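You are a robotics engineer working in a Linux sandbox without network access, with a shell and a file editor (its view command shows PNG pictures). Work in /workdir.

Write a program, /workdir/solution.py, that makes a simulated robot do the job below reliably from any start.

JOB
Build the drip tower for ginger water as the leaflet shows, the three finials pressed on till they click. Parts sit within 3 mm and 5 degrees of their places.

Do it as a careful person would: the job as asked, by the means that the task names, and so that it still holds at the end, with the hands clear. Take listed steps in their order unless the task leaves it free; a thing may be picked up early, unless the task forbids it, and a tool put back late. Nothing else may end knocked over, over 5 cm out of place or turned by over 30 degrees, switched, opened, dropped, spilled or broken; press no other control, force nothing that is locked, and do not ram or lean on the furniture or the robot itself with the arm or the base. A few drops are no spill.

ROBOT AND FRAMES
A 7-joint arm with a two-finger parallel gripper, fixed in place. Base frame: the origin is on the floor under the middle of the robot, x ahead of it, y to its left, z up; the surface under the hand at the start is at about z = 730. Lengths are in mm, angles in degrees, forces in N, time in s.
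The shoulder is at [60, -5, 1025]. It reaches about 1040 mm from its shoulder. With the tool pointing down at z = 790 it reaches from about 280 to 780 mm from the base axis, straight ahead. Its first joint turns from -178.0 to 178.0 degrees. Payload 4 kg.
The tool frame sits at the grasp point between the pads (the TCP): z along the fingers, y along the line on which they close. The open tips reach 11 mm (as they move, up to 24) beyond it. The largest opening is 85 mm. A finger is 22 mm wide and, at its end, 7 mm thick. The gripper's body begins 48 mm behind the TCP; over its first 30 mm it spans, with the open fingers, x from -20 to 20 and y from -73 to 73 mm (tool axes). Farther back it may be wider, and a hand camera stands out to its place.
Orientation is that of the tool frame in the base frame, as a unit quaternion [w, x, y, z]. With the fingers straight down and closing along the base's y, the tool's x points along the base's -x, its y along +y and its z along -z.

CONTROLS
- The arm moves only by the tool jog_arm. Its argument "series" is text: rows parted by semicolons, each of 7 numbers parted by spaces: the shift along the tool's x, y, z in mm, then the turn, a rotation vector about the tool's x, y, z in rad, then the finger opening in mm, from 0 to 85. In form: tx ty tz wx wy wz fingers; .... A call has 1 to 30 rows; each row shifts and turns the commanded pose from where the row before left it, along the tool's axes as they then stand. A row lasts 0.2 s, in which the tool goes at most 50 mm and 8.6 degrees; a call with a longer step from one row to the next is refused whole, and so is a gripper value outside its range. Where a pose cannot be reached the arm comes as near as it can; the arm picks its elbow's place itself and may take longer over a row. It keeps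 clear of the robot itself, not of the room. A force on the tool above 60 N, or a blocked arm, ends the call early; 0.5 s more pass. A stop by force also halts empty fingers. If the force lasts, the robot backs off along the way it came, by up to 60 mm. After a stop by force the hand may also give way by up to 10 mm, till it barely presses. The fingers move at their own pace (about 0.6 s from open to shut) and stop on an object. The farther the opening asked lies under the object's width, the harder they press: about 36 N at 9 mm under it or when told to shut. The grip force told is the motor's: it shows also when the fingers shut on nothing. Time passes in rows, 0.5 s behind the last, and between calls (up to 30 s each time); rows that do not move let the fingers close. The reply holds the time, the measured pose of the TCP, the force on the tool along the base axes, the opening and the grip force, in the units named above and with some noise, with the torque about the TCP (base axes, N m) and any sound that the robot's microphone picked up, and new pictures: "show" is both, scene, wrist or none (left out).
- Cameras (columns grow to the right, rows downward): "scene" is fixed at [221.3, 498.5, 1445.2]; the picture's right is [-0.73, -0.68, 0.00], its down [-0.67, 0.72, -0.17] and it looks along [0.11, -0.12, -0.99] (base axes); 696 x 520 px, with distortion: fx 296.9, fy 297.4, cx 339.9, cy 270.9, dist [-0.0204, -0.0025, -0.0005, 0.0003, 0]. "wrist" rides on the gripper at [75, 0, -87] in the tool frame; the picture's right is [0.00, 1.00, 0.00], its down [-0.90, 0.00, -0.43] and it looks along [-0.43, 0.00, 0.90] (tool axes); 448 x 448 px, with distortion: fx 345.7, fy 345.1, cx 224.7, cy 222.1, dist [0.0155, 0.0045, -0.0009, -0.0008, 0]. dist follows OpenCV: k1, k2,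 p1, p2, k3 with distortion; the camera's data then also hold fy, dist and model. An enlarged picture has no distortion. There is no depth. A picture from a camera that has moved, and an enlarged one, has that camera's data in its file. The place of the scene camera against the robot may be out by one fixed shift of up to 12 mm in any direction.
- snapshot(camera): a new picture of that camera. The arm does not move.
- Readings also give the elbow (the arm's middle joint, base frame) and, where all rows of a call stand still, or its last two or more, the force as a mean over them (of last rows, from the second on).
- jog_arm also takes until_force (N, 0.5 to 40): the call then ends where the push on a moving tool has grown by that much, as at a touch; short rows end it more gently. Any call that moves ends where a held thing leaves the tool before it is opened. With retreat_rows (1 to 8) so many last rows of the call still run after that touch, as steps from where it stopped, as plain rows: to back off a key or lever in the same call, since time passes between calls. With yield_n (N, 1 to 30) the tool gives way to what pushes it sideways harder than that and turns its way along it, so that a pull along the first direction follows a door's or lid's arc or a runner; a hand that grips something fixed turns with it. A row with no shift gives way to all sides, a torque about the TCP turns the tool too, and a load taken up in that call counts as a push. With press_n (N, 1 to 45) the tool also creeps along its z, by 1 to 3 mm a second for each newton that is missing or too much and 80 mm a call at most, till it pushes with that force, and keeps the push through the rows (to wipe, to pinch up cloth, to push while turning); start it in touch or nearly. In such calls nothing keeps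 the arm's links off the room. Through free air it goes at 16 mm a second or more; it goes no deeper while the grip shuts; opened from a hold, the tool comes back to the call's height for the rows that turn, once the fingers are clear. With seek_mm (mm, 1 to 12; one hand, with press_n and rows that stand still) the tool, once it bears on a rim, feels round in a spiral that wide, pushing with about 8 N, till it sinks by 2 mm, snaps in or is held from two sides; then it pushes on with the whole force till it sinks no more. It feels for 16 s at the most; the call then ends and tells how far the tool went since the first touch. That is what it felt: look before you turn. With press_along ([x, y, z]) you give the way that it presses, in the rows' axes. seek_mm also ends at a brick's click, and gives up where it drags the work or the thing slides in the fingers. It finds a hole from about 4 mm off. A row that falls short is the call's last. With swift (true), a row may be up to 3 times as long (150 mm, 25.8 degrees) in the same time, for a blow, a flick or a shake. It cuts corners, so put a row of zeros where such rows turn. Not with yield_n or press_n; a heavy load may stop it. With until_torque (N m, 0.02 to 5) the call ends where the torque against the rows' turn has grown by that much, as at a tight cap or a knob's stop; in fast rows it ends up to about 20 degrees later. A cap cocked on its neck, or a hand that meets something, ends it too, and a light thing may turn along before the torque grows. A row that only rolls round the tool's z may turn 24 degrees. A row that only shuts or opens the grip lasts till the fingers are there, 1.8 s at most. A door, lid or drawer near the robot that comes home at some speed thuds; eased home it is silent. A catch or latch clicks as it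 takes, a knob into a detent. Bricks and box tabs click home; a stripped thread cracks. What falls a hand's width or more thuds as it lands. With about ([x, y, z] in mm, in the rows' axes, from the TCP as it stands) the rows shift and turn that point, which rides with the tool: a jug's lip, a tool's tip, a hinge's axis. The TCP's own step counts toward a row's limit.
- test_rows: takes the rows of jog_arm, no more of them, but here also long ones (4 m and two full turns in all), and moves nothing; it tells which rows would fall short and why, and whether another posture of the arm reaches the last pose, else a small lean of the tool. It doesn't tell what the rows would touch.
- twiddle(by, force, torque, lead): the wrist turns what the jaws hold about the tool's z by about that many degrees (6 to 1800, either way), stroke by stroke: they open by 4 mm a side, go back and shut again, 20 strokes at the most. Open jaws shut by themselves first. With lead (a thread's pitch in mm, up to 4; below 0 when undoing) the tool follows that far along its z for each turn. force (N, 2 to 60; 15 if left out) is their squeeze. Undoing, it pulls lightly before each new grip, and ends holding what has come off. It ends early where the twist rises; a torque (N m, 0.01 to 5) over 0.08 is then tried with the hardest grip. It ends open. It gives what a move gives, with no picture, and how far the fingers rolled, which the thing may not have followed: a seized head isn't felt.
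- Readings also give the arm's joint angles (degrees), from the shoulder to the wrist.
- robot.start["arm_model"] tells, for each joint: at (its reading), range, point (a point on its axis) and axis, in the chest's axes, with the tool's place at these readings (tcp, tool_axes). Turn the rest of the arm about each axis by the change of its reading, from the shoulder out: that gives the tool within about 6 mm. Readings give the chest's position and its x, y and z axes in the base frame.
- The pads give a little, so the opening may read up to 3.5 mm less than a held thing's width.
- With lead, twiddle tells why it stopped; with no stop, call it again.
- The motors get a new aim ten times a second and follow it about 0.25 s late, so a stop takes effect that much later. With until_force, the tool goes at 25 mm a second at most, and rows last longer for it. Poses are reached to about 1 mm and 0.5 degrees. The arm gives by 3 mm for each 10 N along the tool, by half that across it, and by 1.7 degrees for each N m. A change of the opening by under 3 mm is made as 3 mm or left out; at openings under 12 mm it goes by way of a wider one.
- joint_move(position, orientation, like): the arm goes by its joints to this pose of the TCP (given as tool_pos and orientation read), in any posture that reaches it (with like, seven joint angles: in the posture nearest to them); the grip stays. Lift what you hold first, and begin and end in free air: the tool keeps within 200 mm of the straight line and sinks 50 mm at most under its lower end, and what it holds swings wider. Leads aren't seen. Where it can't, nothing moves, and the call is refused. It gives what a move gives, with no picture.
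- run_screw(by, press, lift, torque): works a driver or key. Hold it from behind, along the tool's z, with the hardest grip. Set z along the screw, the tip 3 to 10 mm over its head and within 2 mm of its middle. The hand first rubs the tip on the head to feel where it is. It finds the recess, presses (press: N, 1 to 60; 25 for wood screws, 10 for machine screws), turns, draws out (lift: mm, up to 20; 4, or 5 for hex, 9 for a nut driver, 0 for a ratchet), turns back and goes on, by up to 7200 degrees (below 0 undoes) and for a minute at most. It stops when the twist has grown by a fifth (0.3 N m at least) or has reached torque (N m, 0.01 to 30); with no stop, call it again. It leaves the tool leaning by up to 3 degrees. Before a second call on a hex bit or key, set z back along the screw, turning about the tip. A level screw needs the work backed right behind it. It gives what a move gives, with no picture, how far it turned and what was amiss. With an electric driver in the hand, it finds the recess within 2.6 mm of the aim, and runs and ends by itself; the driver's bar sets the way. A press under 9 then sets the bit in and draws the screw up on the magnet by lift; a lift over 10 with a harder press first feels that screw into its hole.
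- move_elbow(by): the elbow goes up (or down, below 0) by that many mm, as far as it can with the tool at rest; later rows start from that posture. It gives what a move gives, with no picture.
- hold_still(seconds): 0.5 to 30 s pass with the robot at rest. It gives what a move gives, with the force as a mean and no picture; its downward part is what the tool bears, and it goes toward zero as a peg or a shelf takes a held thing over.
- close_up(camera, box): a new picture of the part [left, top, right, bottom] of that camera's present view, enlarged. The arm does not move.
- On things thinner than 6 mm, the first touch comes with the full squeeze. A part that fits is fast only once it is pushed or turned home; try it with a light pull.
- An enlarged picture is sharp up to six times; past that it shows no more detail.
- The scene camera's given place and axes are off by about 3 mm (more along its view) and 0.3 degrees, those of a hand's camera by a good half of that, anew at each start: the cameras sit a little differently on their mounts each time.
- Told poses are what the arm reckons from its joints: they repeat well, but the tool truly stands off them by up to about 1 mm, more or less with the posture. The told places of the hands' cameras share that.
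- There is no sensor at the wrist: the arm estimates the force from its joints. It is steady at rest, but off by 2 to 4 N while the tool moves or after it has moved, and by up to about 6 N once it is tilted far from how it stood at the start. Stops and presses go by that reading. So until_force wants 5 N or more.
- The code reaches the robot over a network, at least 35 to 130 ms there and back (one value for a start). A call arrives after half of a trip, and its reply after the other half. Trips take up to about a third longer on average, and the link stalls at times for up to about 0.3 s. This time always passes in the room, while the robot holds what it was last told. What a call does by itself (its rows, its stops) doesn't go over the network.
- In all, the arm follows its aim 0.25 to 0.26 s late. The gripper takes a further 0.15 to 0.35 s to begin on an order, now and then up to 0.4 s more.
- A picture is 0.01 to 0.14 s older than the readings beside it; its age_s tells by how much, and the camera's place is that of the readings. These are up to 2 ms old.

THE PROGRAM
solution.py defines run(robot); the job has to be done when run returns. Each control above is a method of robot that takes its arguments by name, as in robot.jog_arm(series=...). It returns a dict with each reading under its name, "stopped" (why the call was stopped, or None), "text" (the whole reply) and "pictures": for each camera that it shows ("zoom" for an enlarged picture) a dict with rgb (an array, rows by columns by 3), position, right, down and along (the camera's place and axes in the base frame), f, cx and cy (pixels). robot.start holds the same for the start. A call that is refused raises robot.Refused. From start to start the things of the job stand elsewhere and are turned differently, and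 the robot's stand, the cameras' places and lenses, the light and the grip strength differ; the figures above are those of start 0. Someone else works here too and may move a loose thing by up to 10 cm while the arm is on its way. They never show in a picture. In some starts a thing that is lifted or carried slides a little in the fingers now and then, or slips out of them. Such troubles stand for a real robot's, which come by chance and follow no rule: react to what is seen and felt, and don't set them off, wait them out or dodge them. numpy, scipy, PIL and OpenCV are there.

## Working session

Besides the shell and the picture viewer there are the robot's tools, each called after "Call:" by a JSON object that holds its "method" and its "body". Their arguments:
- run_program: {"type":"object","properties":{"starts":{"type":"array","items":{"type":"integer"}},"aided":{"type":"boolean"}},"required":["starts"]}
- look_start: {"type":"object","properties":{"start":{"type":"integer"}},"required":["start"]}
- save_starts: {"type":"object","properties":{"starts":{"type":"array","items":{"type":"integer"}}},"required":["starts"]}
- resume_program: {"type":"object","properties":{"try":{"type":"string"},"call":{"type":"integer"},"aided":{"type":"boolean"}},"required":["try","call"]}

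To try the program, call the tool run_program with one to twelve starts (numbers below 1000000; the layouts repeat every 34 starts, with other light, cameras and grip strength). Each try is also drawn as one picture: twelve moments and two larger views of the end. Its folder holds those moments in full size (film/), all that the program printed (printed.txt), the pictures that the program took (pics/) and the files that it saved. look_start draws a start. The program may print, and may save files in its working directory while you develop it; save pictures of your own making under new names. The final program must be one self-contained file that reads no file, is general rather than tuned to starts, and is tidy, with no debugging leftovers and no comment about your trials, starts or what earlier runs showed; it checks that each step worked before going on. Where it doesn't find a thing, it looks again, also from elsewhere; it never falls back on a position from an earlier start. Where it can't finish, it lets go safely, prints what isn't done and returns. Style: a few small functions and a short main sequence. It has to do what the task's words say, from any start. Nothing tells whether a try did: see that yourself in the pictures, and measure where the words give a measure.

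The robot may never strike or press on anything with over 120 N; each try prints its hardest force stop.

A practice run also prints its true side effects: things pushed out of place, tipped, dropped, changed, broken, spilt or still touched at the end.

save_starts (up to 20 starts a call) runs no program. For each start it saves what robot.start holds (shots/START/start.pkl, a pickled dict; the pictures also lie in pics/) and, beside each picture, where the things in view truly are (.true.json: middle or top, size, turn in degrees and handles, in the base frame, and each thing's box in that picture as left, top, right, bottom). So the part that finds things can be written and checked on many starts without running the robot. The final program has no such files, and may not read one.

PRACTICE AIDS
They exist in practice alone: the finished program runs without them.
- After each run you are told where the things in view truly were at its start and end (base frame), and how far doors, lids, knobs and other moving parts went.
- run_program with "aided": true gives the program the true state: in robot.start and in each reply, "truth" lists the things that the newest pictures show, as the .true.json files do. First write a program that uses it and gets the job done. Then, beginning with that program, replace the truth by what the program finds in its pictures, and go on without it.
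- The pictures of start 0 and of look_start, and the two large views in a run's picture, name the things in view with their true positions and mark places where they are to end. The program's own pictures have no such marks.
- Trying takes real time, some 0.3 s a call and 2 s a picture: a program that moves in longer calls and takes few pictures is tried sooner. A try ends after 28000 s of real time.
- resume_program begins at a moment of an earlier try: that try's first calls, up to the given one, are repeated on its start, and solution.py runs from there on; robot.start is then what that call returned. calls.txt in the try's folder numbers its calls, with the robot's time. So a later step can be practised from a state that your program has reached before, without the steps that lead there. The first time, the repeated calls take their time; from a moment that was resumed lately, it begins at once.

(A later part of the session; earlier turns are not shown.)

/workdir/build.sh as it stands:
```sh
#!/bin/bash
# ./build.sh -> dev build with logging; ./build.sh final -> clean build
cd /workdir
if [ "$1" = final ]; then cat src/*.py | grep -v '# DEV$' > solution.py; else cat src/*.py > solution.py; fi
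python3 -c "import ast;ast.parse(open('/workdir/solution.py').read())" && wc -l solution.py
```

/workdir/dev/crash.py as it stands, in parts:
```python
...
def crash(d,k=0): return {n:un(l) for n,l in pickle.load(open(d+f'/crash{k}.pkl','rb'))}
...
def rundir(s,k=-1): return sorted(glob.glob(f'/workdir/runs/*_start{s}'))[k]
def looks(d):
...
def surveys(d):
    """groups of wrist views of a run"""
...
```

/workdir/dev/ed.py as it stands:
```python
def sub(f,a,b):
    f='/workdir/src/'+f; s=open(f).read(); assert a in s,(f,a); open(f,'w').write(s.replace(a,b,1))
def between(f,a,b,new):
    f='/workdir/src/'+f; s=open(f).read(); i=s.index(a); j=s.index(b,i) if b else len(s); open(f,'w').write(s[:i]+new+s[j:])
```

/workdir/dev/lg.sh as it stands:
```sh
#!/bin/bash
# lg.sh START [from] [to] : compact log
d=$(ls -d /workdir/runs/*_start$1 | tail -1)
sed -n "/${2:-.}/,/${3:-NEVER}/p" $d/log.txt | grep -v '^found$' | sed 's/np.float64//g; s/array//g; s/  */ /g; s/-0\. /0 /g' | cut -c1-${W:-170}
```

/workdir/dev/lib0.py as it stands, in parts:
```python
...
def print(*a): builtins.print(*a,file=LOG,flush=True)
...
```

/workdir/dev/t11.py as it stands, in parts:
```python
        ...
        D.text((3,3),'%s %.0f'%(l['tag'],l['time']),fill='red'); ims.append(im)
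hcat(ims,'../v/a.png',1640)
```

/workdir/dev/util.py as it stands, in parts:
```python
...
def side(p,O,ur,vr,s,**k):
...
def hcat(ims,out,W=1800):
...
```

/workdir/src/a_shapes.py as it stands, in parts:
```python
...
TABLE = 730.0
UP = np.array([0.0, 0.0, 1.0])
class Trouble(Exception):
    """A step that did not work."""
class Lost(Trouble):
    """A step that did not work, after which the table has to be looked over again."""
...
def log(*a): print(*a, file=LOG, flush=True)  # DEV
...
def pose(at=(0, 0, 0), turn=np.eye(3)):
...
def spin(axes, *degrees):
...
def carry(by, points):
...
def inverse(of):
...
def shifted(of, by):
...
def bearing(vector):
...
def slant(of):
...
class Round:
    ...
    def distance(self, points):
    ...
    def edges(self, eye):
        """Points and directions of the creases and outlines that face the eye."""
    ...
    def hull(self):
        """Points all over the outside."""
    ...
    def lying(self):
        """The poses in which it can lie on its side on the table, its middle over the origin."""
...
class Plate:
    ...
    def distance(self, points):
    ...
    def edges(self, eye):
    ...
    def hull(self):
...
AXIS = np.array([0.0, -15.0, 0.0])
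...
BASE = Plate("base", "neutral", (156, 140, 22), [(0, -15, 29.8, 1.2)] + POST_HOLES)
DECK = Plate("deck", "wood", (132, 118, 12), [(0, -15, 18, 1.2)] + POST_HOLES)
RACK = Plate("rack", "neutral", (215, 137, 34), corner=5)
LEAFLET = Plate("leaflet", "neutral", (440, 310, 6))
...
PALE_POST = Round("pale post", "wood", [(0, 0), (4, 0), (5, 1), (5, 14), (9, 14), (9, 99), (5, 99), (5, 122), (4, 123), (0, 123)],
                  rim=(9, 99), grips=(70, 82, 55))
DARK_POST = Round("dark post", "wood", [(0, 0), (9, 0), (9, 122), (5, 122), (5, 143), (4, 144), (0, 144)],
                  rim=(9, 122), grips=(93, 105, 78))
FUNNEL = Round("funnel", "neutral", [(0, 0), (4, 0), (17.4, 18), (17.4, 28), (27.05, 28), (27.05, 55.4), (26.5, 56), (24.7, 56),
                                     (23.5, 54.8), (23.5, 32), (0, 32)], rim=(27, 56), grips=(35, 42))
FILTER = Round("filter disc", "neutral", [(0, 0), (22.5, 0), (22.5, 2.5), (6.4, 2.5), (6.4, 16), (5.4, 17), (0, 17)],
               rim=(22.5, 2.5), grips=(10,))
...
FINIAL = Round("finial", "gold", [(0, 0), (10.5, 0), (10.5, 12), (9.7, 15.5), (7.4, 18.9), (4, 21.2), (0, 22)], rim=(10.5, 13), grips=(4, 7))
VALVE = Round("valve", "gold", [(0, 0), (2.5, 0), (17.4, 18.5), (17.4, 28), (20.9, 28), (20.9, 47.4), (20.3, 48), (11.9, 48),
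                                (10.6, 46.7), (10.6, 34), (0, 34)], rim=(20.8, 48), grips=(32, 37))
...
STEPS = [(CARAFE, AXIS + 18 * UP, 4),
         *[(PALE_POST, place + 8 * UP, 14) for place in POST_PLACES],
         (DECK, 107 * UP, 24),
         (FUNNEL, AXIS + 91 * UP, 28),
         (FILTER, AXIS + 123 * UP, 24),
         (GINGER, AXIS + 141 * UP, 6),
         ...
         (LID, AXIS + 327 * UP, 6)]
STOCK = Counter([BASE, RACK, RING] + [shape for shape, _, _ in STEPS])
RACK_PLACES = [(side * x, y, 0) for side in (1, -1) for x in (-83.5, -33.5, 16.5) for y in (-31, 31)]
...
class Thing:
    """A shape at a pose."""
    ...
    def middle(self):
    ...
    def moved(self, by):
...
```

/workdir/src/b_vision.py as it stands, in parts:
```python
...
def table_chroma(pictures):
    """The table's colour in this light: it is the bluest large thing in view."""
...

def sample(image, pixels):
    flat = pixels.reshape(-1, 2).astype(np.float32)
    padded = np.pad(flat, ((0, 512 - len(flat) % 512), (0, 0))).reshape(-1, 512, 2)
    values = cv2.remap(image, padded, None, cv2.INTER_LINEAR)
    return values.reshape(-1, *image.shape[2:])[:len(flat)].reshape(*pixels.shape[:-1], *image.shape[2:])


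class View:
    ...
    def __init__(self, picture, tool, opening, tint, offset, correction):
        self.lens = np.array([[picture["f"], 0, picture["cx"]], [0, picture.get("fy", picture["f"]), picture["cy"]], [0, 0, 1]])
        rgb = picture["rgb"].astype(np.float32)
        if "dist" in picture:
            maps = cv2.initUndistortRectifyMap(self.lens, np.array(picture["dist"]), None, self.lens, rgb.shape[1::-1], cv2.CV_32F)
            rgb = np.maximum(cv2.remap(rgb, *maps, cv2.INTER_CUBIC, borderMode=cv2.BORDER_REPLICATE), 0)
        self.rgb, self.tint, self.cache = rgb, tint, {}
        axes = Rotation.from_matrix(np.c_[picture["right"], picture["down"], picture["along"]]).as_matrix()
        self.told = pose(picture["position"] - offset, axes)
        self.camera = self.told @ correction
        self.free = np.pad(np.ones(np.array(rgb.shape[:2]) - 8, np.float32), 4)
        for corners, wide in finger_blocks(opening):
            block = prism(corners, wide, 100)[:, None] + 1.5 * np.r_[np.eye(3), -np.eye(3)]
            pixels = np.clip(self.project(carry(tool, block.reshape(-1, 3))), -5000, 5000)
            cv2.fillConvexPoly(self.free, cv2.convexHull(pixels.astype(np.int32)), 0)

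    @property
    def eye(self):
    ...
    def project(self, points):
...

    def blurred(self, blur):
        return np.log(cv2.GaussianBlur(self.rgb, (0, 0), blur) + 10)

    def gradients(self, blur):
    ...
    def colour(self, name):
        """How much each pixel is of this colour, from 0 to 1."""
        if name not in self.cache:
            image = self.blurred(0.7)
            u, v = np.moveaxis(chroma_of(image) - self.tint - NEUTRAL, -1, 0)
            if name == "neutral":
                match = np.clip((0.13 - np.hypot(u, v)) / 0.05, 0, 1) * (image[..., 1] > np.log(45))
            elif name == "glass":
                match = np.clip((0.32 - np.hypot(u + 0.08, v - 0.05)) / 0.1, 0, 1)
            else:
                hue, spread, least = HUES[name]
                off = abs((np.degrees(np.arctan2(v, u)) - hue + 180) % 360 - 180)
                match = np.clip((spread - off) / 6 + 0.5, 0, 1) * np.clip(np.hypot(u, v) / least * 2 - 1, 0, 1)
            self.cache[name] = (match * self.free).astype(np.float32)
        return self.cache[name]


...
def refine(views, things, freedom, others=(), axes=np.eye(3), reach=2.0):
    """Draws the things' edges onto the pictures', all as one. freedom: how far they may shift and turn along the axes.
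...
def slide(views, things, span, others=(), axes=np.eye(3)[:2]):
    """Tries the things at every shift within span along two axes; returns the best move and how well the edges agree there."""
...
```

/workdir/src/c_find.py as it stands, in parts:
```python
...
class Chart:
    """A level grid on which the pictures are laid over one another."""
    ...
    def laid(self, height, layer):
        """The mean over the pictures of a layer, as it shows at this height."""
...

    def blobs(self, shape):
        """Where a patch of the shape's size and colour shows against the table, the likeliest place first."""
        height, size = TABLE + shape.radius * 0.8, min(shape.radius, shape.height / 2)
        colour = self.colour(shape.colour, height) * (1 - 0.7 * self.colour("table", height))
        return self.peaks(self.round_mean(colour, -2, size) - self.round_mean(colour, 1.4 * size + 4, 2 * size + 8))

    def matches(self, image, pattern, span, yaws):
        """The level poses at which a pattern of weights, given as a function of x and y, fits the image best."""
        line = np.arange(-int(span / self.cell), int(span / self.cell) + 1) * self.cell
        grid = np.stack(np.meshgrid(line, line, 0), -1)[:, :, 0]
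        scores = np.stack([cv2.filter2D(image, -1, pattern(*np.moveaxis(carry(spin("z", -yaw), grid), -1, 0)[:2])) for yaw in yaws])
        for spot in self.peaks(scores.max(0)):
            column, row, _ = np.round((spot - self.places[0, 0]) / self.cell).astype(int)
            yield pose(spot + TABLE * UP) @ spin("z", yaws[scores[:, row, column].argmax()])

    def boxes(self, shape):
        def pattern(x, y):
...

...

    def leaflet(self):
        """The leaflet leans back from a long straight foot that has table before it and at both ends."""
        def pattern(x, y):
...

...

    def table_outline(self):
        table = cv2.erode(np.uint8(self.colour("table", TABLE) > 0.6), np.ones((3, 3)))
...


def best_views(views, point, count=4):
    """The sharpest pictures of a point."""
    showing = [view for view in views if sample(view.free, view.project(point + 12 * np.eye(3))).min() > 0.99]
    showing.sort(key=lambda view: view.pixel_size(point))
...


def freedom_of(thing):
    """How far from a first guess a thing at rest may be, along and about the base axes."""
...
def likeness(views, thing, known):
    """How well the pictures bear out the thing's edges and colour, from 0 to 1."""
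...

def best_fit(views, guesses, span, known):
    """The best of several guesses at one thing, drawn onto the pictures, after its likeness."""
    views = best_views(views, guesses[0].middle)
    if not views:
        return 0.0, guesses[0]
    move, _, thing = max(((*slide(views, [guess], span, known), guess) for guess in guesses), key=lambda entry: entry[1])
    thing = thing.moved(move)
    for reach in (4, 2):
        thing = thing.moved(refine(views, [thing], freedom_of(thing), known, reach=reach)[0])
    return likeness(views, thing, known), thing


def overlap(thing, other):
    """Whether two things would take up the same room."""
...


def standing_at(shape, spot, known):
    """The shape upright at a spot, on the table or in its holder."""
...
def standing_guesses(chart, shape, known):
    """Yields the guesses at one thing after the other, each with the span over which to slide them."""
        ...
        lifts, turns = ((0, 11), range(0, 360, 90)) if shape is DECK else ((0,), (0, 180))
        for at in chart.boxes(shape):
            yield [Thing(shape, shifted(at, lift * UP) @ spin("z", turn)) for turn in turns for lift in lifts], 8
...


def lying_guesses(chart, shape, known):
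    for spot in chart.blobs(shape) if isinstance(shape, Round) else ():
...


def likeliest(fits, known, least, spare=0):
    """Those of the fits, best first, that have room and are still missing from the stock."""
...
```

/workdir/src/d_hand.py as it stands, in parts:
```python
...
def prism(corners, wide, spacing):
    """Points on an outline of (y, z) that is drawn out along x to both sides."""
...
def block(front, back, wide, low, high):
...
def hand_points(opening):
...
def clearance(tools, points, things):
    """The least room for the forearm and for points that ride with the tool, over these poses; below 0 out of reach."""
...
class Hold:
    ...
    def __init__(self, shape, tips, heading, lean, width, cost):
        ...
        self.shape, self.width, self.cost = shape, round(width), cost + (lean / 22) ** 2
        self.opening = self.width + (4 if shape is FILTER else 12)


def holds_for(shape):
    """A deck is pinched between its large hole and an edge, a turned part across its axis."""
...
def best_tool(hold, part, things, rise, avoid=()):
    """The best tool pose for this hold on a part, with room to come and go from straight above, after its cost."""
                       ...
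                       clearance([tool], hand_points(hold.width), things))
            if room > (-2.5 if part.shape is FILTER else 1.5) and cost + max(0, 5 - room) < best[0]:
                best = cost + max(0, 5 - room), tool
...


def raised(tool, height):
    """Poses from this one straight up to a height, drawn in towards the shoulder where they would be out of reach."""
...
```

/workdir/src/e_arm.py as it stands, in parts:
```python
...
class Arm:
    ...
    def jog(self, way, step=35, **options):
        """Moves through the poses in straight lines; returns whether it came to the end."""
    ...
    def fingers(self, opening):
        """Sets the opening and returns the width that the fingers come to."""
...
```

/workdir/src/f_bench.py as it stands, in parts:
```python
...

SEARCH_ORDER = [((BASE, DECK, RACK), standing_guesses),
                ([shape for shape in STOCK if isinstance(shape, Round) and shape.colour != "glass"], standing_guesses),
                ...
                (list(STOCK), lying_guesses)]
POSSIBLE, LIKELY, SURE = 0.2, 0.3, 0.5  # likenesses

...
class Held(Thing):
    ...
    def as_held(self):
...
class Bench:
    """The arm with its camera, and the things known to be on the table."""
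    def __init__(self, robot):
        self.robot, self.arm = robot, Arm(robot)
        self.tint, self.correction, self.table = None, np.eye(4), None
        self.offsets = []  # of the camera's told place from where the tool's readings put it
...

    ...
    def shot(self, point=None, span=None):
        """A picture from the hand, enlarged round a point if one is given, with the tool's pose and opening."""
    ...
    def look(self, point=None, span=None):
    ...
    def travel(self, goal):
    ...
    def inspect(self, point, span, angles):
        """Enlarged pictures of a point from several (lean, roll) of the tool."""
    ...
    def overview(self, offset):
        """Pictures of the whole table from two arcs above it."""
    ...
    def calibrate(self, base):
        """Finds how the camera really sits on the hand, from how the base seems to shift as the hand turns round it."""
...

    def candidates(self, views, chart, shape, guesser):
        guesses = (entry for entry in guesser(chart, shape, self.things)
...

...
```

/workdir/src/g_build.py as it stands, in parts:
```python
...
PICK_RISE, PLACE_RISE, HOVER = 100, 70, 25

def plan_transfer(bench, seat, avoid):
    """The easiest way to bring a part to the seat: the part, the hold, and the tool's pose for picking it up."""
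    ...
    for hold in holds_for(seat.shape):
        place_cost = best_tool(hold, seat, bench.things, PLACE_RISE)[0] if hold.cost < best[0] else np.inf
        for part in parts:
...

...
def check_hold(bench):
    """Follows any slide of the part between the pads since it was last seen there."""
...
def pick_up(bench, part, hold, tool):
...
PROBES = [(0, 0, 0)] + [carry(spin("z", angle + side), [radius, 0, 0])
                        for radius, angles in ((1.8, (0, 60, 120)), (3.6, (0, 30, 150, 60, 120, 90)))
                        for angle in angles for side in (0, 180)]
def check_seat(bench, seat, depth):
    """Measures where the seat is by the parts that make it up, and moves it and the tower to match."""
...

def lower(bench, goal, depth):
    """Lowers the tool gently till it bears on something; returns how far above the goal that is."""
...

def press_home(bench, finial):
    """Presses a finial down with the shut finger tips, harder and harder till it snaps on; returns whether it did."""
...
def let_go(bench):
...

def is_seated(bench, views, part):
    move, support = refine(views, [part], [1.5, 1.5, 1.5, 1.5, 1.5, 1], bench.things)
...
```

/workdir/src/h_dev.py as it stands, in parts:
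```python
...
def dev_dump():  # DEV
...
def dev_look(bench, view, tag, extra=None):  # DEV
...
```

```bash
cd /workdir/dev && cp -r ../src ../src_bak1 && python3 - <<'E'
from ed import *
# ---- vision: masked copy of a view
sub('b_vision.py','''    def blurred(self, blur):
        return np.log(cv2.GaussianBlur(self.rgb, (0, 0), blur) + 10)
''','''    def without(self, things, table):
        """The picture with these things blanked out, and with them all that lies beyond the table's edges."""
        rows, columns = np.indices(self.free.shape)
        rays = np.dstack([columns, rows, np.ones_like(rows)]) @ (self.camera[:3, :3] @ np.linalg.inv(self.lens)).T
        spots = self.eye + rays * (TABLE - self.eye[2]) / np.minimum(rays[..., 2:], -0.01)
        view = copy(self)
        view.free, view.cache = self.free * (beyond_table(table, spots) < 0), {}
        for thing in things:
            view.blank(carry(thing.pose, thing.shape.hull()))
        return view

    def blank(self, points):
        points = points[carry(inverse(self.camera), points)[:, 2] > 5]
        if len(points):
            corners = np.clip(self.project(points[:, None] + 1.5 * np.r_[np.eye(3), -np.eye(3)]), -5000, 5000)
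            cv2.fillConvexPoly(self.free, cv2.convexHull(corners.reshape(-1, 2).astype(np.int32)), 0)
''')
sub('b_vision.py','''            block = prism(corners, wide, 100)[:, None] + 1.5 * np.r_[np.eye(3), -np.eye(3)]
            pixels = np.clip(self.project(carry(tool, block.reshape(-1, 3))), -5000, 5000)
            cv2.fillConvexPoly(self.free, cv2.convexHull(pixels.astype(np.int32)), 0)
''','''            self.blank(carry(tool, prism(corners, wide, 20)))
''')
sub('b_vision.py','image = self.blurred(0.7)','image = np.log(cv2.GaussianBlur(self.rgb, (0, 0), 0.7) + 10)')
sub('b_vision.py','''def sample(image, pixels):''','''def beyond_table(table, points):
    """How far the points lie outside the table, which is given by the lines of its edges."""
    return (points[..., :2] @ table[:, :2].T + table[:, 2]).max(-1)


def sample(image, pixels):''')
# ---- chart
between('c_find.py','    def blobs(self, shape):','    def matches(','')
between('c_find.py','    def boxes(self, shape):','    def leaflet(','''    def boxes(self, image, length, width):
        def pattern(x, y):
            beyond = np.maximum(abs(x) - length / 2, abs(y) - width / 2)
            inner, outer = (beyond < 0) * (0.25 + (beyond > -10)), (beyond > 0) & (beyond < 10)
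            return inner / inner.sum() - outer / outer.sum()

        return self.matches(image, pattern, np.hypot(length, width) / 2 + 16, range(0, 180, 3))

    def patches(self, shape):
        """Where a patch shows against the table that could be the shape on its side, the likeliest place first."""
        height = TABLE + 0.8 * shape.radius
        image = self.laid(height, lambda view: view.colour(shape.colour) * (1 - 0.8 * view.colour("table")))
        return self.boxes(image, 0.8 * max(shape.height, 1.5 * shape.radius), 1.6 * shape.radius)

''')
between('c_find.py','    def table_outline(self):','\n\ndef best_views','''    def table_edges(self):
        table = cv2.erode(np.uint8(self.colour("table", TABLE) > 0.6), np.ones((3, 3)))
        _, labels, stats, _ = cv2.connectedComponentsWithStats(table)
        return ConvexHull(self.places[labels == 1 + stats[1:, -1].argmax()][:, :2]).equations
''')
between('c_find.py','def best_fit(','def overlap(','''def best_fit(views, guesses, span, known):
    """The best of several guesses at one thing, drawn onto the pictures, after its likeness."""
    views, fits = best_views(views, guesses[0].middle), [(0.0, guesses[0])]
    slid = sorted(((*slide(views, [guess], span, known), guess) for guess in guesses if views), key=lambda entry: -entry[1])
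    for move, _, thing in slid[:1 + len(slid) // 12]:
        thing = thing.moved(move)
        for reach in (4, 2):
            thing = thing.moved(refine(views, [thing], freedom_of(thing), known, reach=reach)[0])
        fits.append((likeness(views, thing, known), thing))
    return max(fits, key=lambda fit: fit[0])


''')
sub('c_find.py','for at in chart.boxes(shape):','for at in chart.boxes(chart.colour(shape.colour, TABLE + shape.height), *shape.size[:2]):')
between('c_find.py','def lying_guesses(','def likeliest(','''def lying_guesses(shape, at):
    spot = shifted(at, -at[2, 3] * UP)
    return [Thing(shape, spot @ spin("z", yaw) @ rest) for rest in shape.lying() for yaw in range(0, 360, 15)]


''')
between('c_find.py','def likeliest(',None,'''def likeliest(fits, known, least):
    """The things of those fits, best first, that have room and are still missing from the stock."""
    chosen = []
    for score, thing in sorted(fits, key=lambda fit: -fit[0]):
        present = known + chosen
        if score > least and missing(thing.shape, present) and not any(overlap(thing, other) for other in present):
            chosen.append(thing)
    return chosen


def missing(shape, known):
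    return STOCK[shape] - sum(thing.shape is shape for thing in known)
''')
# ---- bench
between('f_bench.py','SEARCH_ORDER =','POSSIBLE, LIKELY','''ROUND_SHAPES = [shape for shape in STOCK if isinstance(shape, Round)]
''')
between('f_bench.py','    def candidates(',None,'''    def has_room(self, thing):
        return beyond_table(self.table, thing.middle) < 10 and not any(overlap(thing, other) for other in self.things)

    def find(self, views, chart, shapes, least):
        """Adds the missing things of these shapes that plainly stand on the table; returns the doubtful ones."""
        fits = []
        for shape in (shape for shape in shapes if missing(shape, self.things)):
            guesses = (entry for entry in standing_guesses(chart, shape, self.things) if self.has_room(entry[0][0]))
            count = 12 if shape in (PALE_POST, DARK_POST) else STOCK[shape] + 3
            fits += [best_fit(views, *entry, self.things) for entry in islice(guesses, count)]
        log("found", *("%s %.2f %s|" % (t.shape.name, s, t.pose[:3, 3].round()) for s, t in fits if t in likeliest(fits, self.things, least)))  # DEV
        self.loose += likeliest(fits, self.things, least)
        return [thing for score, thing in sorted(fits, key=lambda fit: -fit[0]) if score > POSSIBLE]

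    def identify(self, guess):
        """Looks closely at a doubtful thing, and adds it if it proves to be a missing one, upright or on its side."""
        if not missing(guess.shape, self.things) or not self.has_room(guess):
            return
        views = self.inspect(guess.middle, guess.shape.reach + 30, ((15, -70), (15, 70), (35, 0)))
        shapes = [shape for shape in ROUND_SHAPES if shape.colour == guess.shape.colour and missing(shape, self.things)]
        fits = [best_fit(views, [standing_at(shape, guess.middle, self.things)], 15, self.things) for shape in shapes]
        if not likeliest(fits, self.things, SURE):
            at = pose(guess.middle) @ spin("z", bearing(guess.pose[:, 2]))
            fits += [best_fit(views, lying_guesses(shape, at), 20, self.things) for shape in shapes]
        log("  identify", guess.shape.name, guess.middle, *("%s %.2f %s t%.0f|" % (t.shape.name, s, t.middle.round(), slant(t.pose)) for s, t in fits)); [dev_look(self, v, "identify", guess) for v in views[:3]]  # DEV
        self.loose += likeliest(fits, self.things, LIKELY)[:1]

    def find_fallen(self, views, shape):
        """Looks into the patches of the shape's colour that no known thing accounts for."""
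        chart = Chart([view.without(self.things, self.table) for view in views], (600, 150), 700)
        for at in islice(chart.patches(shape), 3):
            self.identify(lying_guesses(shape, at)[0])

    def still_there(self, views, thing):
        views = best_views(views, thing.middle)
        return bool(views) and likeness(views, thing, self.things) > LIKELY

    def survey(self, offset):
        """Looks over the whole table, forgets what is no longer where it was, and finds what is missing."""
        shots = self.overview(offset)
        self.tint = table_chroma([shot[0] for shot in shots])
        views = [self.view(shot) for shot in shots]
        coarse = Chart(views, (600, 150), 800, 4.0)
        if not self.tower:
            self.table, self.loose = coarse.table_edges(), [coarse.leaflet()]
            self.find(views, coarse, [BASE], LIKELY)
            if missing(BASE, self.things):
                raise Lost("the base is not to be seen")
            self.calibrate(self.loose[-1])
            self.tower, views = [self.loose.pop()], [self.view(shot) for shot in shots]
        self.loose = [thing for thing in self.loose if thing.shape is LEAFLET or self.still_there(views, thing)]
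        self.find(views, coarse, [DECK, RACK], LIKELY)
        for thing in self.find(views, Chart(views, (600, 150), 700), ROUND_SHAPES, SURE):
            self.identify(thing)
        for shape in ROUND_SHAPES:
            if missing(shape, self.things):
                self.find_fallen(views, shape)
        self.in_doubt = False
''')
E
cat > t13.py <<'E'
from crash import *
d=rundir(0); S=surveys(d); ims=[]
for k,shape,spot,cr in ((0,FUNNEL,(218,356,751),0),(1,FUNNEL,(218,356,751),0),(5,VALVE,(103,638,748),8),(6,VALVE,(103,638,748),8)):
    V=S[k](); B=[x for x in crash(d,cr).values() if 'bench' in x][0]['bench']; known=B['tower']+B['loose']
    t0=time.time(); table=Chart(S[0](),(600,150),800,4.).table_edges()
    ch=Chart([v.without(known,table) for v in V],(600,150),700); t1=time.time()
    P=list(islice(ch.patches(shape),4)); print(k,shape.name,[p[:2,3].tolist() for p in P],len(table),t1-t0,time.time()-t1)
    col=ch.laid(TABLE+shape.radius*.8,lambda view: view.colour(shape.colour) * (1 - 0.8 * view.colour("table")))
    ims.append(Image.fromarray((col*255).clip(0,255).astype('u1')).convert('RGB').resize((400,400)))
    s,t=best_fit(V,lying_guesses(shape,P[0]),20,known); print('   %.2f'%s,t.middle,slant(t.pose),time.time()-t1)
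hcat(ims,'../v/a.png',1630)
E
python3 t13.py
```

```text
0 funnel [[218.0, 356.0]] 24 0.9491991996765137 1.6580207347869873
   0.51 [219.5 356.8 752. ] 55.429565608940315 4.156549453735352
1 funnel [[218.0, 356.0]] 24 0.8715953826904297 1.560129165649414
   0.55 [219.3 356.6 752.2] 55.56675328721582 3.298048496246338
5 valve [[96.0, 640.0], [408.0, 538.0]] 24 0.9064075946807861 1.4892776012420654
   0.28 [ 94.8 634.5 748.8] 95.9908962912398 4.396866321563721
6 valve [[96.0, 640.0], [410.0, 534.0]] 24 0.8396847248077393 1.458477258682251
   0.51 [102.8 638.5 748.2] 70.43010153139866 3.428354501724243
```

```bash
cd /workdir/dev && ./lg.sh 0 "== funnel" "== filter" | cut -c1-150; ./lg.sh 0 "== valve" "== tank" | cut -c1-150
```

```text
== funnel 388.4
TROUBLE no funnel is to be seen 388.4 [506.8 402.6 929. ]
 inspected lid 0.26 [728. 234.5 744. ] [('lid', (0.69))]
 inspected funnel 0.21 [209.5 354.2 758. ] [('funnel', (0.2))]
found lid 0.69 [727. 234. 730.] t0|
 inspected tank 0.28 [789.9 105. 767. ] [('tank', (0.44))]
 inspected tank 0.22 [213. 355.6 767. ] [('tank', (0.21)), ('tank', (0.17))]
found tank 0.44 [789. 104. 730.] t0|
 inspected funnel 0.36 [175.4 469.7 756.5] [('funnel', (0.22))]
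 inspected funnel 0.36 [212.4 434.6 755.9] [('funnel', (0.26))]
found funnel 0.32 [152. 492. 758.] t93|
plan cost inf None
TROUBLE no grip on the funnel leaves the hand room 572.1 [196. 388. 939.5]
 inspected funnel 0.24 [214.3 355. 758. ] [('funnel', (0.2))]
 inspected tank 0.27 [790. 104.9 767. ] [('tank', (0.45))]
found tank 0.45 [789. 104. 730.] t0|
found funnel 0.55 [240. 367. 736.] t56|
plan cost 4.7 ('slant 24 w 54', ([ 8. , 0. , 59.8]), ([219.3, 357. , 751.7]))
 sight 0.56 [-1.2 -0.9 0.8] t52.7
 sight 0.71 [-0.4 -0.2 0.1] t50.3
 sight 0.72 [0.3 0.3 0.2] t50.6
 width 53.2 54 [-0.2 0.4 1. ]
 base 0.74 [0. 0.7 0.3] [ 0.4 -0.3 0.2]
 hold 0.74 0.75 [ 0.4 0.5 -0.1] [0.2 0.1 0.1] foot [ 0.4 0.5 -0.1] w 53.2
 hold 0.74 0.74 [ 0.4 0 0.2] [0.1 0.1 0.1] foot [ 0.4 -0.1 0.3] w 53.2
 seat 0.74 [ 0.9 -1.1 0 ] ['carafe', 'deck']
 in [-0.3 -0.1 1.1] [0.7, -2.4, 2.8] False
 placed 0.68 [0.6 0.1 0.6] t0.2
== filter disc 726.3
== valve 1462.6
plan cost 0.4 ('slant 0 w 42', ([0 , 0. , 59.1]), ([121.1, 632.4, 754. ]))
 sight 0.57 [ 0.6 -1.5 0. ] t0.0
 sight 0.50 [-0.1 -0.6 0. ] t0.0
 sight 0.46 [ 0.2 -0.5 0. ] t0.0
 width 41.1 42 [ 0.1 -0.4 -0.9]
 base 0.67 [ 0.9 0.6 -1.7] [ 0.2 -0.5 0. ]
 move False [121.6 630.4 808.1] stopped in row 3: the held thing left the tool; the commanded pose is now the measured one [-1.0, -1.0, 2.5] 0.0 1481.
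TROUBLE the valve slipped out of the fingers 1481.5 [121.6 630.4 808.1]
found valve 0.65 [121. 632. 730.] t0|
plan cost 0.7 ('slant 0 w 42', ([0 , 0. , 59.1]), ([121.5, 631.8, 754. ]))
 sight 0.58 [-0.8 -1.4 0. ] t0.0
 sight 0.55 [-0.5 -0.1 0. ] t0.0
 sight 0.52 [-0.3 -0.1 0. ] t0.0
 width 42.0 42 [-0.2 -0.2 -0.8]
 base 0.68 [ 0.8 0.3 -1.3] [ 0.2 -0.1 0. ]
 HEARD thud 1565.6
 move False [119.8 630.5 888.7] stopped in row 4: the held thing left the tool; the commanded pose is now the measured one [-0.4, -0.3, 1.4] 31.3 1565
TROUBLE the valve slipped out of the fingers 1565.6 [119.8 630.5 888.7]
 inspected valve 0.20 [100.5 641.1 754. ] [('valve', (0.19))]
 inspected tank 0.28 [790. 104.9 767. ] [('tank', (0.44))]
found tank 0.44 [789. 104. 730.] t0|
 inspected valve 0.25 [ 97.4 651.1 747.5] [('valve', (0.23))]
TROUBLE no valve is to be seen 1692.0 [ 95. 602.3 931.3]
 inspected valve 0.21 [ 91.9 635. 746.8] [('valve', (0.19))]
TROUBLE no valve is to be seen 1777.7 [ 90.2 585.7 930. ]
 inspected tank 0.29 [789.9 105.3 767. ] [('tank', (0.45))]
found tank 0.45 [789. 104. 730.] t0|
 inspected valve 0.45 [103.5 638.4 748.1] [('valve', (0.56))]
found valve 0.56 [126. 632. 744.] t71|
plan cost 6.3 ('slant 47 w 42', ([ 6.9, 0. , 57.6]), ([103.7, 636.9, 751.2]))
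 sight 0.59 [-2.3 1.5 -0.7] t70.9
 sight 0.53 [0.6 0. 0.2] t71.6
 sight 0.44 [0 0.1 -0.4] t71.6
 width 42.0 42 [-0.2 -0.1 0.3]
 base 0.41 [0.1 0.4 0.3] [ 0.1 -0.2 0.1]
 move False [ 72.6 644. 855.2] stopped in row 5: the held thing left the tool; the commanded pose is now the measured one [-2.5, -1.3, 2.3] 0.0 1912.4
TROUBLE the valve slipped out of the fingers 1912.4 [ 72.6 644. 855.2]
 inspected tank 0.28 [790.3 105.1 767. ] [('tank', (0.45))]
found tank 0.45 [789. 104. 730.] t0|
found valve 0.50 [ 76. 645. 742.] t74|
plan cost 12.8 ('slant 43 w 42', ([-9. , 0. , 56.5]), ([ 54. , 650.9, 748.3]))
 sight 0.60 [-0.9 -0.4 0.4] t71.9
 sight 0.58 [-0.9 -0.4 0.2] t71.8
 sight 0.60 [-0.3 -0.1 0. ] t71.8
 width 41.7 42 [2.2 0.1 1. ]
 base 0.60 [0 -0.1 0.1] [-0.1 0.1 0.1]
 hold 0.59 0.63 [ 0.6 -0.7 0. ] [-0.1 0.3 0.1] foot [ 0.6 -0.7 0 ] w 41.7
 hold 0.57 0.66 [ 0.3 -0.2 0.3] [-0.1 -0.8 0. ] foot [ 0. -0.2 0.5] w 40.8
 SLID
 seat 0.49 [1.4 0.8 0. ] ['lemon peel basket', 'deck']
 in [0. 0.5 1.7] [-1.3, 0.5, 4.1] False
 placed 0.57 [-0.5 0.4 2.2] t0.5
== tank 2058.5
```

```bash
cd /workdir/dev && python3 - <<'E'
from ed import *
sub('a_shapes.py','STOCK = Counter(','DROPS = {FILTER: 11}  # how high over its seat a part is let go where the fingers have no room to follow it in\nSTOCK = Counter(')
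sub('d_hand.py','(4 if shape is FILTER else 12)','(8 if shape is FILTER else 12)')
sub('d_hand.py','room > (-2.5 if part.shape is FILTER else 1.5) and','room > 1.5 and')
between('f_bench.py','    def still_there(',None,'''    def still_there(self, views, thing, least):
        views = best_views(views, thing.middle)
        return bool(views) and likeness(views, thing, self.things) > least

    def locate_tower(self, views, chart):
        """Finds the base, and with it whatever stands on it already."""
        fits = [best_fit(views, *entry, self.loose) for entry in islice(standing_guesses(chart, BASE, []), 4)]
        score, base = max(fits, key=lambda fit: fit[0], default=(0, None))
        log("base %.2f" % score)  # DEV
        if score < LIKELY:
            raise Lost("the base is not to be seen")
        self.tower = [thing.moved(base.pose @ inverse(self.tower[0].pose)) for thing in self.tower] or [base]

    def survey(self, offset):
        """Looks over the whole table, forgets what is no longer where it was, and finds what is missing."""
        shots = self.overview(offset)
        self.tint = table_chroma([shot[0] for shot in shots])
        views = [self.view(shot) for shot in shots]
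        coarse = Chart(views, (600, 150), 800, 4.0)
        if self.table is None:
            self.table, self.loose = coarse.table_edges(), [coarse.leaflet()]
        if not self.tower or not self.still_there(views, self.tower[0], POSSIBLE):
            self.locate_tower(views, coarse)
        if self.correction is None:
            self.calibrate(self.tower[0])
            views = [self.view(shot) for shot in shots]
        self.loose = [thing for thing in self.loose if thing.shape is LEAFLET or self.still_there(views, thing, LIKELY)]
        self.find(views, coarse, [DECK, RACK], LIKELY)
        for thing in self.find(views, Chart(views, (600, 150), 700), ROUND_SHAPES, SURE):
            self.identify(thing)
        for shape in ROUND_SHAPES:
            if missing(shape, self.things):
                self.find_fallen(views, shape)
        self.in_doubt = False
''')
sub('f_bench.py','self.tint, self.correction, self.table = None, np.eye(4), None','self.tint = self.correction = self.table = None')
sub('b_vision.py','self.camera = self.told @ correction','self.camera = self.told if correction is None else self.told @ correction')

sub('g_build.py','''def plan_transfer(bench, seat, avoid):''','''def at_release(seat):
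    return Thing(seat.shape, shifted(seat.pose, DROPS.get(seat.shape, 0) * UP))


def plan_transfer(bench, seat, avoid):''')
sub('g_build.py','place_cost = best_tool(hold, seat, bench.things','place_cost = best_tool(hold, at_release(seat), bench.things')
between('g_build.py','def lower(','def press_home(','''def lower(bench, goal, depth, drop=0):
    """Lowers the tool gently till it bears on something, or down to the drop; returns how far short of the goal it is held."""
    for height, step in ((depth + 3, 5), (depth - 5, 1), (3, 2.5), (-10, 1)):
        height = max(height, drop or height)
        if bench.arm.aim[2, 3] > goal[2, 3] + height + 0.1 and not bench.move([shifted(goal, height * UP)], step=step, until_force=8):
            log("  in", bench.arm.at[:3, 3] - goal[:3, 3], bench.arm.reply["contact_force"], bench.arm.reply["stopped"] is None)  # DEV
            return bench.arm.at[2, 3] - goal[2, 3]
    if not drop:
        raise Lost("nothing was felt where the seat should be")
    return 0


def insert(bench, seat, depth, drop=0):
    """Brings the held part into its seat, trying again round about where it comes to rest on the rim."""
    for probe in PROBES:
        goal = seat.pose @ inverse(bench.held.pose)
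        goal = shifted(goal, carry(spin("z", bearing(goal[:, 0])), probe))
        bench.move([shifted(goal, (depth + HOVER) * UP)], step=10)
        if lower(bench, goal, depth, drop) < min(0.6 * depth, 7):
            return
        bench.move([shifted(bench.arm.aim, HOVER * UP)], step=10)
        check_hold(bench)
    raise Trouble(f"the {seat.shape.name} does not go into its seat")


''')
between('g_build.py','def is_seated(',None,'''def shows_seated(bench, views, part):
    move, support = refine(views, [part], [1.5, 1.5, 1.5, 1.5, 1.5, 1], bench.things)
    log("  placed %.2f" % support, carry(move, part.middle) - part.middle, "t%.1f" % slant(move)); [dev_look(bench, view, "placed", part.moved(move)) for view in views]  # DEV
    return support > LIKELY


def confirm(bench, part):
    """Counts a part to the tower once a picture shows it in its seat, from here or else from the sides."""
    span = part.shape.reach + 25
    bench.tower.append(part)
    if not shows_seated(bench, [bench.look(part.middle, span)], part):
        if not any(shows_seated(bench, [view], part) for view in bench.inspect(part.middle, span, SIDE_VIEWS)):
            bench.tower.pop()
            raise Lost(f"the {part.shape.name} does not show in its seat")


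def set_down(bench, seat, depth):
    held, drop = bench.held, DROPS.get(seat.shape, 0)
    tool = best_tool(held.as_held(), at_release(seat), bench.things, PLACE_RISE)[1]
    if tool is None:
        raise Trouble(f"the {seat.shape.name} cannot be set down as it is held")
    seat.pose = shifted(tool @ held.pose, -drop * UP)
    bench.travel(shifted(tool, PLACE_RISE * UP))
    check_hold(bench)
    bench.move([shifted(seat.pose @ inverse(held.pose), (depth + HOVER) * UP)], step=10)
    if seat.shape is not DECK:
        check_seat(bench, seat, depth)
    insert(bench, seat, depth, drop)
    let_go(bench)


def put_back(bench):
    """Returns the held part to where it was taken from."""
    origin = bench.held.origin
    bench.travel(shifted(origin.pose @ inverse(bench.held.pose), PLACE_RISE * UP))
    insert(bench, origin, 30)
    let_go(bench)
    bench.loose.append(origin)


# ---------------------------------------------------------------- the job

ATTEMPTS = 8


def install(bench, shape, place, depth, tried):
    """Carries out one of the leaflet's steps, with a grip unlike those tried before."""
    seat = Thing(shape, bench.tower[0].pose @ pose(place))
    part, hold, tool = plan_transfer(bench, seat, tried)
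    tried.append(tool)
    pick_up(bench, part, hold, tool)
    snaps = bench.arm.snaps
    set_down(bench, seat, depth)
    clicked = shape is not FINIAL or bench.arm.snaps > snaps or any(press_home(bench, seat) for _ in range(3))
    confirm(bench, seat)
    return [] if clicked else ["a finial did not click"]


def back_off(bench):
    bench.arm.jog(raised(bench.arm.aim, bench.arm.aim[2, 3] + PLACE_RISE)[1:], step=10)


def persist(bench, step):
    """Tries a step afresh after each trouble; returns what it left undone, or None if it never got through."""
    tried = []
    for attempt in range(ATTEMPTS):
        try:
            if bench.held is not None:
                put_back(bench)
            if bench.in_doubt:
                bench.survey(offset=(0, 5, -5, 10)[attempt % 4])
            return install(bench, *step, tried)
        except (Trouble, bench.robot.Refused) as trouble:
            print(f"Trouble: {trouble}.")
            log("TROUBLE", trouble, bench.arm.reply["time"], bench.arm.at[:3, 3]); dev_dump()  # DEV
            bench.in_doubt |= isinstance(trouble, Lost)
            back_off(bench)
    return None


def empty_hand(bench):
    """Puts a held part back or, failing that, lowers it onto whatever is under it."""
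    try:
        put_back(bench)
    except Trouble:
        bench.arm.jog([shifted(bench.arm.aim, (TABLE - bench.arm.aim[2, 3]) * UP)], step=5, until_force=8)
        bench.arm.fingers(min(85, bench.arm.reply["width"] + 12))


def run(robot):
    bench, undone = Bench(robot), []
    bench.arm.jog(raised(bench.arm.aim, 1060))
    for number, step in enumerate(STEPS):
        log("==", step[0].name, bench.arm.reply["time"])  # DEV
        left = persist(bench, step)
        if left is None:
            undone += [f"{shape.name} not in place" for shape, _, _ in STEPS[number:]]
            break
        undone += left
    if bench.held is not None:
        empty_hand(bench)
    back_off(bench)
    print("Not done: " + ", ".join(undone) if undone else "The drip tower is built.")
''')
sub('f_bench.py','POSSIBLE, LIKELY, SURE','SIDE_VIEWS = ((15, -70), (15, 70), (35, 0))  # lean and roll of the tool\nPOSSIBLE, LIKELY, SURE')
sub('f_bench.py','guess.shape.reach + 30, ((15, -70), (15, 70), (35, 0)))','guess.shape.reach + 30, SIDE_VIEWS)')
E
cat > t14.py <<'E'
from crash import *
# offline: can the filter be planned at several towers?
for s in (0,16,17):
    L=looks(rundir(s)); l=[x for x in L if x['tag']=='sight' and x['extra'].shape is FILTER][0]
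    class B: pass
    b=B(); b.loose=l['loose']; b.things=l['tower']+l['loose']; b.others=lambda p:[t for t in b.things if t is not p]
    seat=Thing(FILTER,l['tower'][0].pose@pose(AXIS+123*UP)); t=time.time()
    part,hold,tool=plan_transfer(b,seat,[]); c,T=best_tool(hold,at_release(seat),b.things,70)
    print(s,hold.cost,180-slant(tool),c,180-slant(T),clearance([T],hand_points(hold.opening),b.things),time.time()-t)
E
python3 t14.py; cd .. && ./build.sh
```

```text
1370 solution.pyTraceback (most recent call last):
  File "/workdir/dev/t14.py", line 8, in <module>
    part,hold,tool=plan_transfer(b,seat,[]); c,T=best_tool(hold,at_release(seat),b.things,70)
                   ~~~~~~~~~~~~~^^^^^^^^^^^
  File "/workdir/src/g_build.py", line 25, in plan_transfer
    raise Lost(f"no grip on the {seat.shape.name} leaves the hand room")
data.Lost: no grip on the filter disc leaves the hand room
```

```bash
cd /workdir/dev && cat > t14.py <<'E'
from crash import *
for s in (0,16,17):
    L=looks(rundir(s)); l=[x for x in L if x['tag']=='sight' and x['extra'].shape is FILTER][0]
    things=l['tower']+l['loose']
    seat=at_release(Thing(FILTER,l['tower'][0].pose@pose(AXIS+123*UP)))
    for hold in holds_for(FILTER)[:5]:
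        T=seat.pose@hold.tool; P=carry(T,hand_points(hold.opening))
        print(s,round(180-slant(T)),hold.width,hold.opening,[(t.shape.name,round(float(t.distance(P).min()),1)) for t in things+[seat] if t.distance(P).min()<10],best_tool(hold,seat,things,70)[0])
E
python3 t14.py
```

```text
0 0 14 22 [('funnel', 2.5), ('filter disc', 4.5)] 2.5014476998820716
0 8 14 22 [('funnel', 2.0), ('filter disc', 4.5)] 3.073168468166455
0 8 14 22 [('funnel', 2.0), ('filter disc', 4.5)] 3.0722854351332014
0 16 14 22 [('funnel', 1.1), ('filter disc', 4.5)] inf
0 16 14 22 [('funnel', 1.1), ('filter disc', 4.5)] inf
16 0 14 22 [('funnel', 2.5), ('filter disc', 4.5)] 2.500043370440844
16 8 14 22 [('funnel', 2.0), ('filter disc', 4.5)] 3.071140918733959
16 8 14 22 [('funnel', 2.0), ('filter disc', 4.5)] 3.071175381211939
16 16 14 22 [('funnel', 1.1), ('filter disc', 4.5)] inf
16 16 14 22 [('funnel', 1.1), ('filter disc', 4.5)] inf
17 0 14 22 [('funnel', 2.5), ('filter disc', 4.5)] inf
17 8 14 22 [('funnel', 2.0), ('filter disc', 4.5)] inf
17 8 14 22 [('funnel', 2.0), ('filter disc', 4.5)] inf
17 16 14 22 [('funnel', 1.1), ('filter disc', 4.5)] inf
17 16 14 22 [('funnel', 1.1), ('filter disc', 4.5)] inf
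```

```bash
cd /workdir/dev && sed -i 's/DROPS = {FILTER: 11}/DROPS = {FILTER: 14}/' ../src/a_shapes.py && sed -i 's/\[:5\]/[:9:2]/' t14.py && python3 t14.py | tail -10; cd .. && ./build.sh
```

```text
16 0 14 22 [('funnel', 2.9), ('filter disc', 4.5)] 2.0845674227590454
16 8 14 22 [('funnel', 2.8), ('filter disc', 4.5)] 2.3211754294452738
16 16 14 22 [('funnel', 3.2), ('filter disc', 4.5)] 2.03453305568307
16 24 14 22 [('funnel', 2.4), ('filter disc', 3.5)] 3.281619688540161
16 32 14 22 [('funnel', 1.4), ('filter disc', 2.5)] inf
17 0 14 22 [('funnel', 2.9), ('filter disc', 4.5)] inf
17 8 14 22 [('funnel', 2.8), ('filter disc', 4.5)] inf
17 16 14 22 [('funnel', 3.2), ('filter disc', 4.5)] 3.2474369863615173
17 24 14 22 [('funnel', 2.4), ('filter disc', 3.5)] 4.1197118527899725
17 32 14 22 [('funnel', 1.4), ('filter disc', 2.5)] inf
1370 solution.py
```

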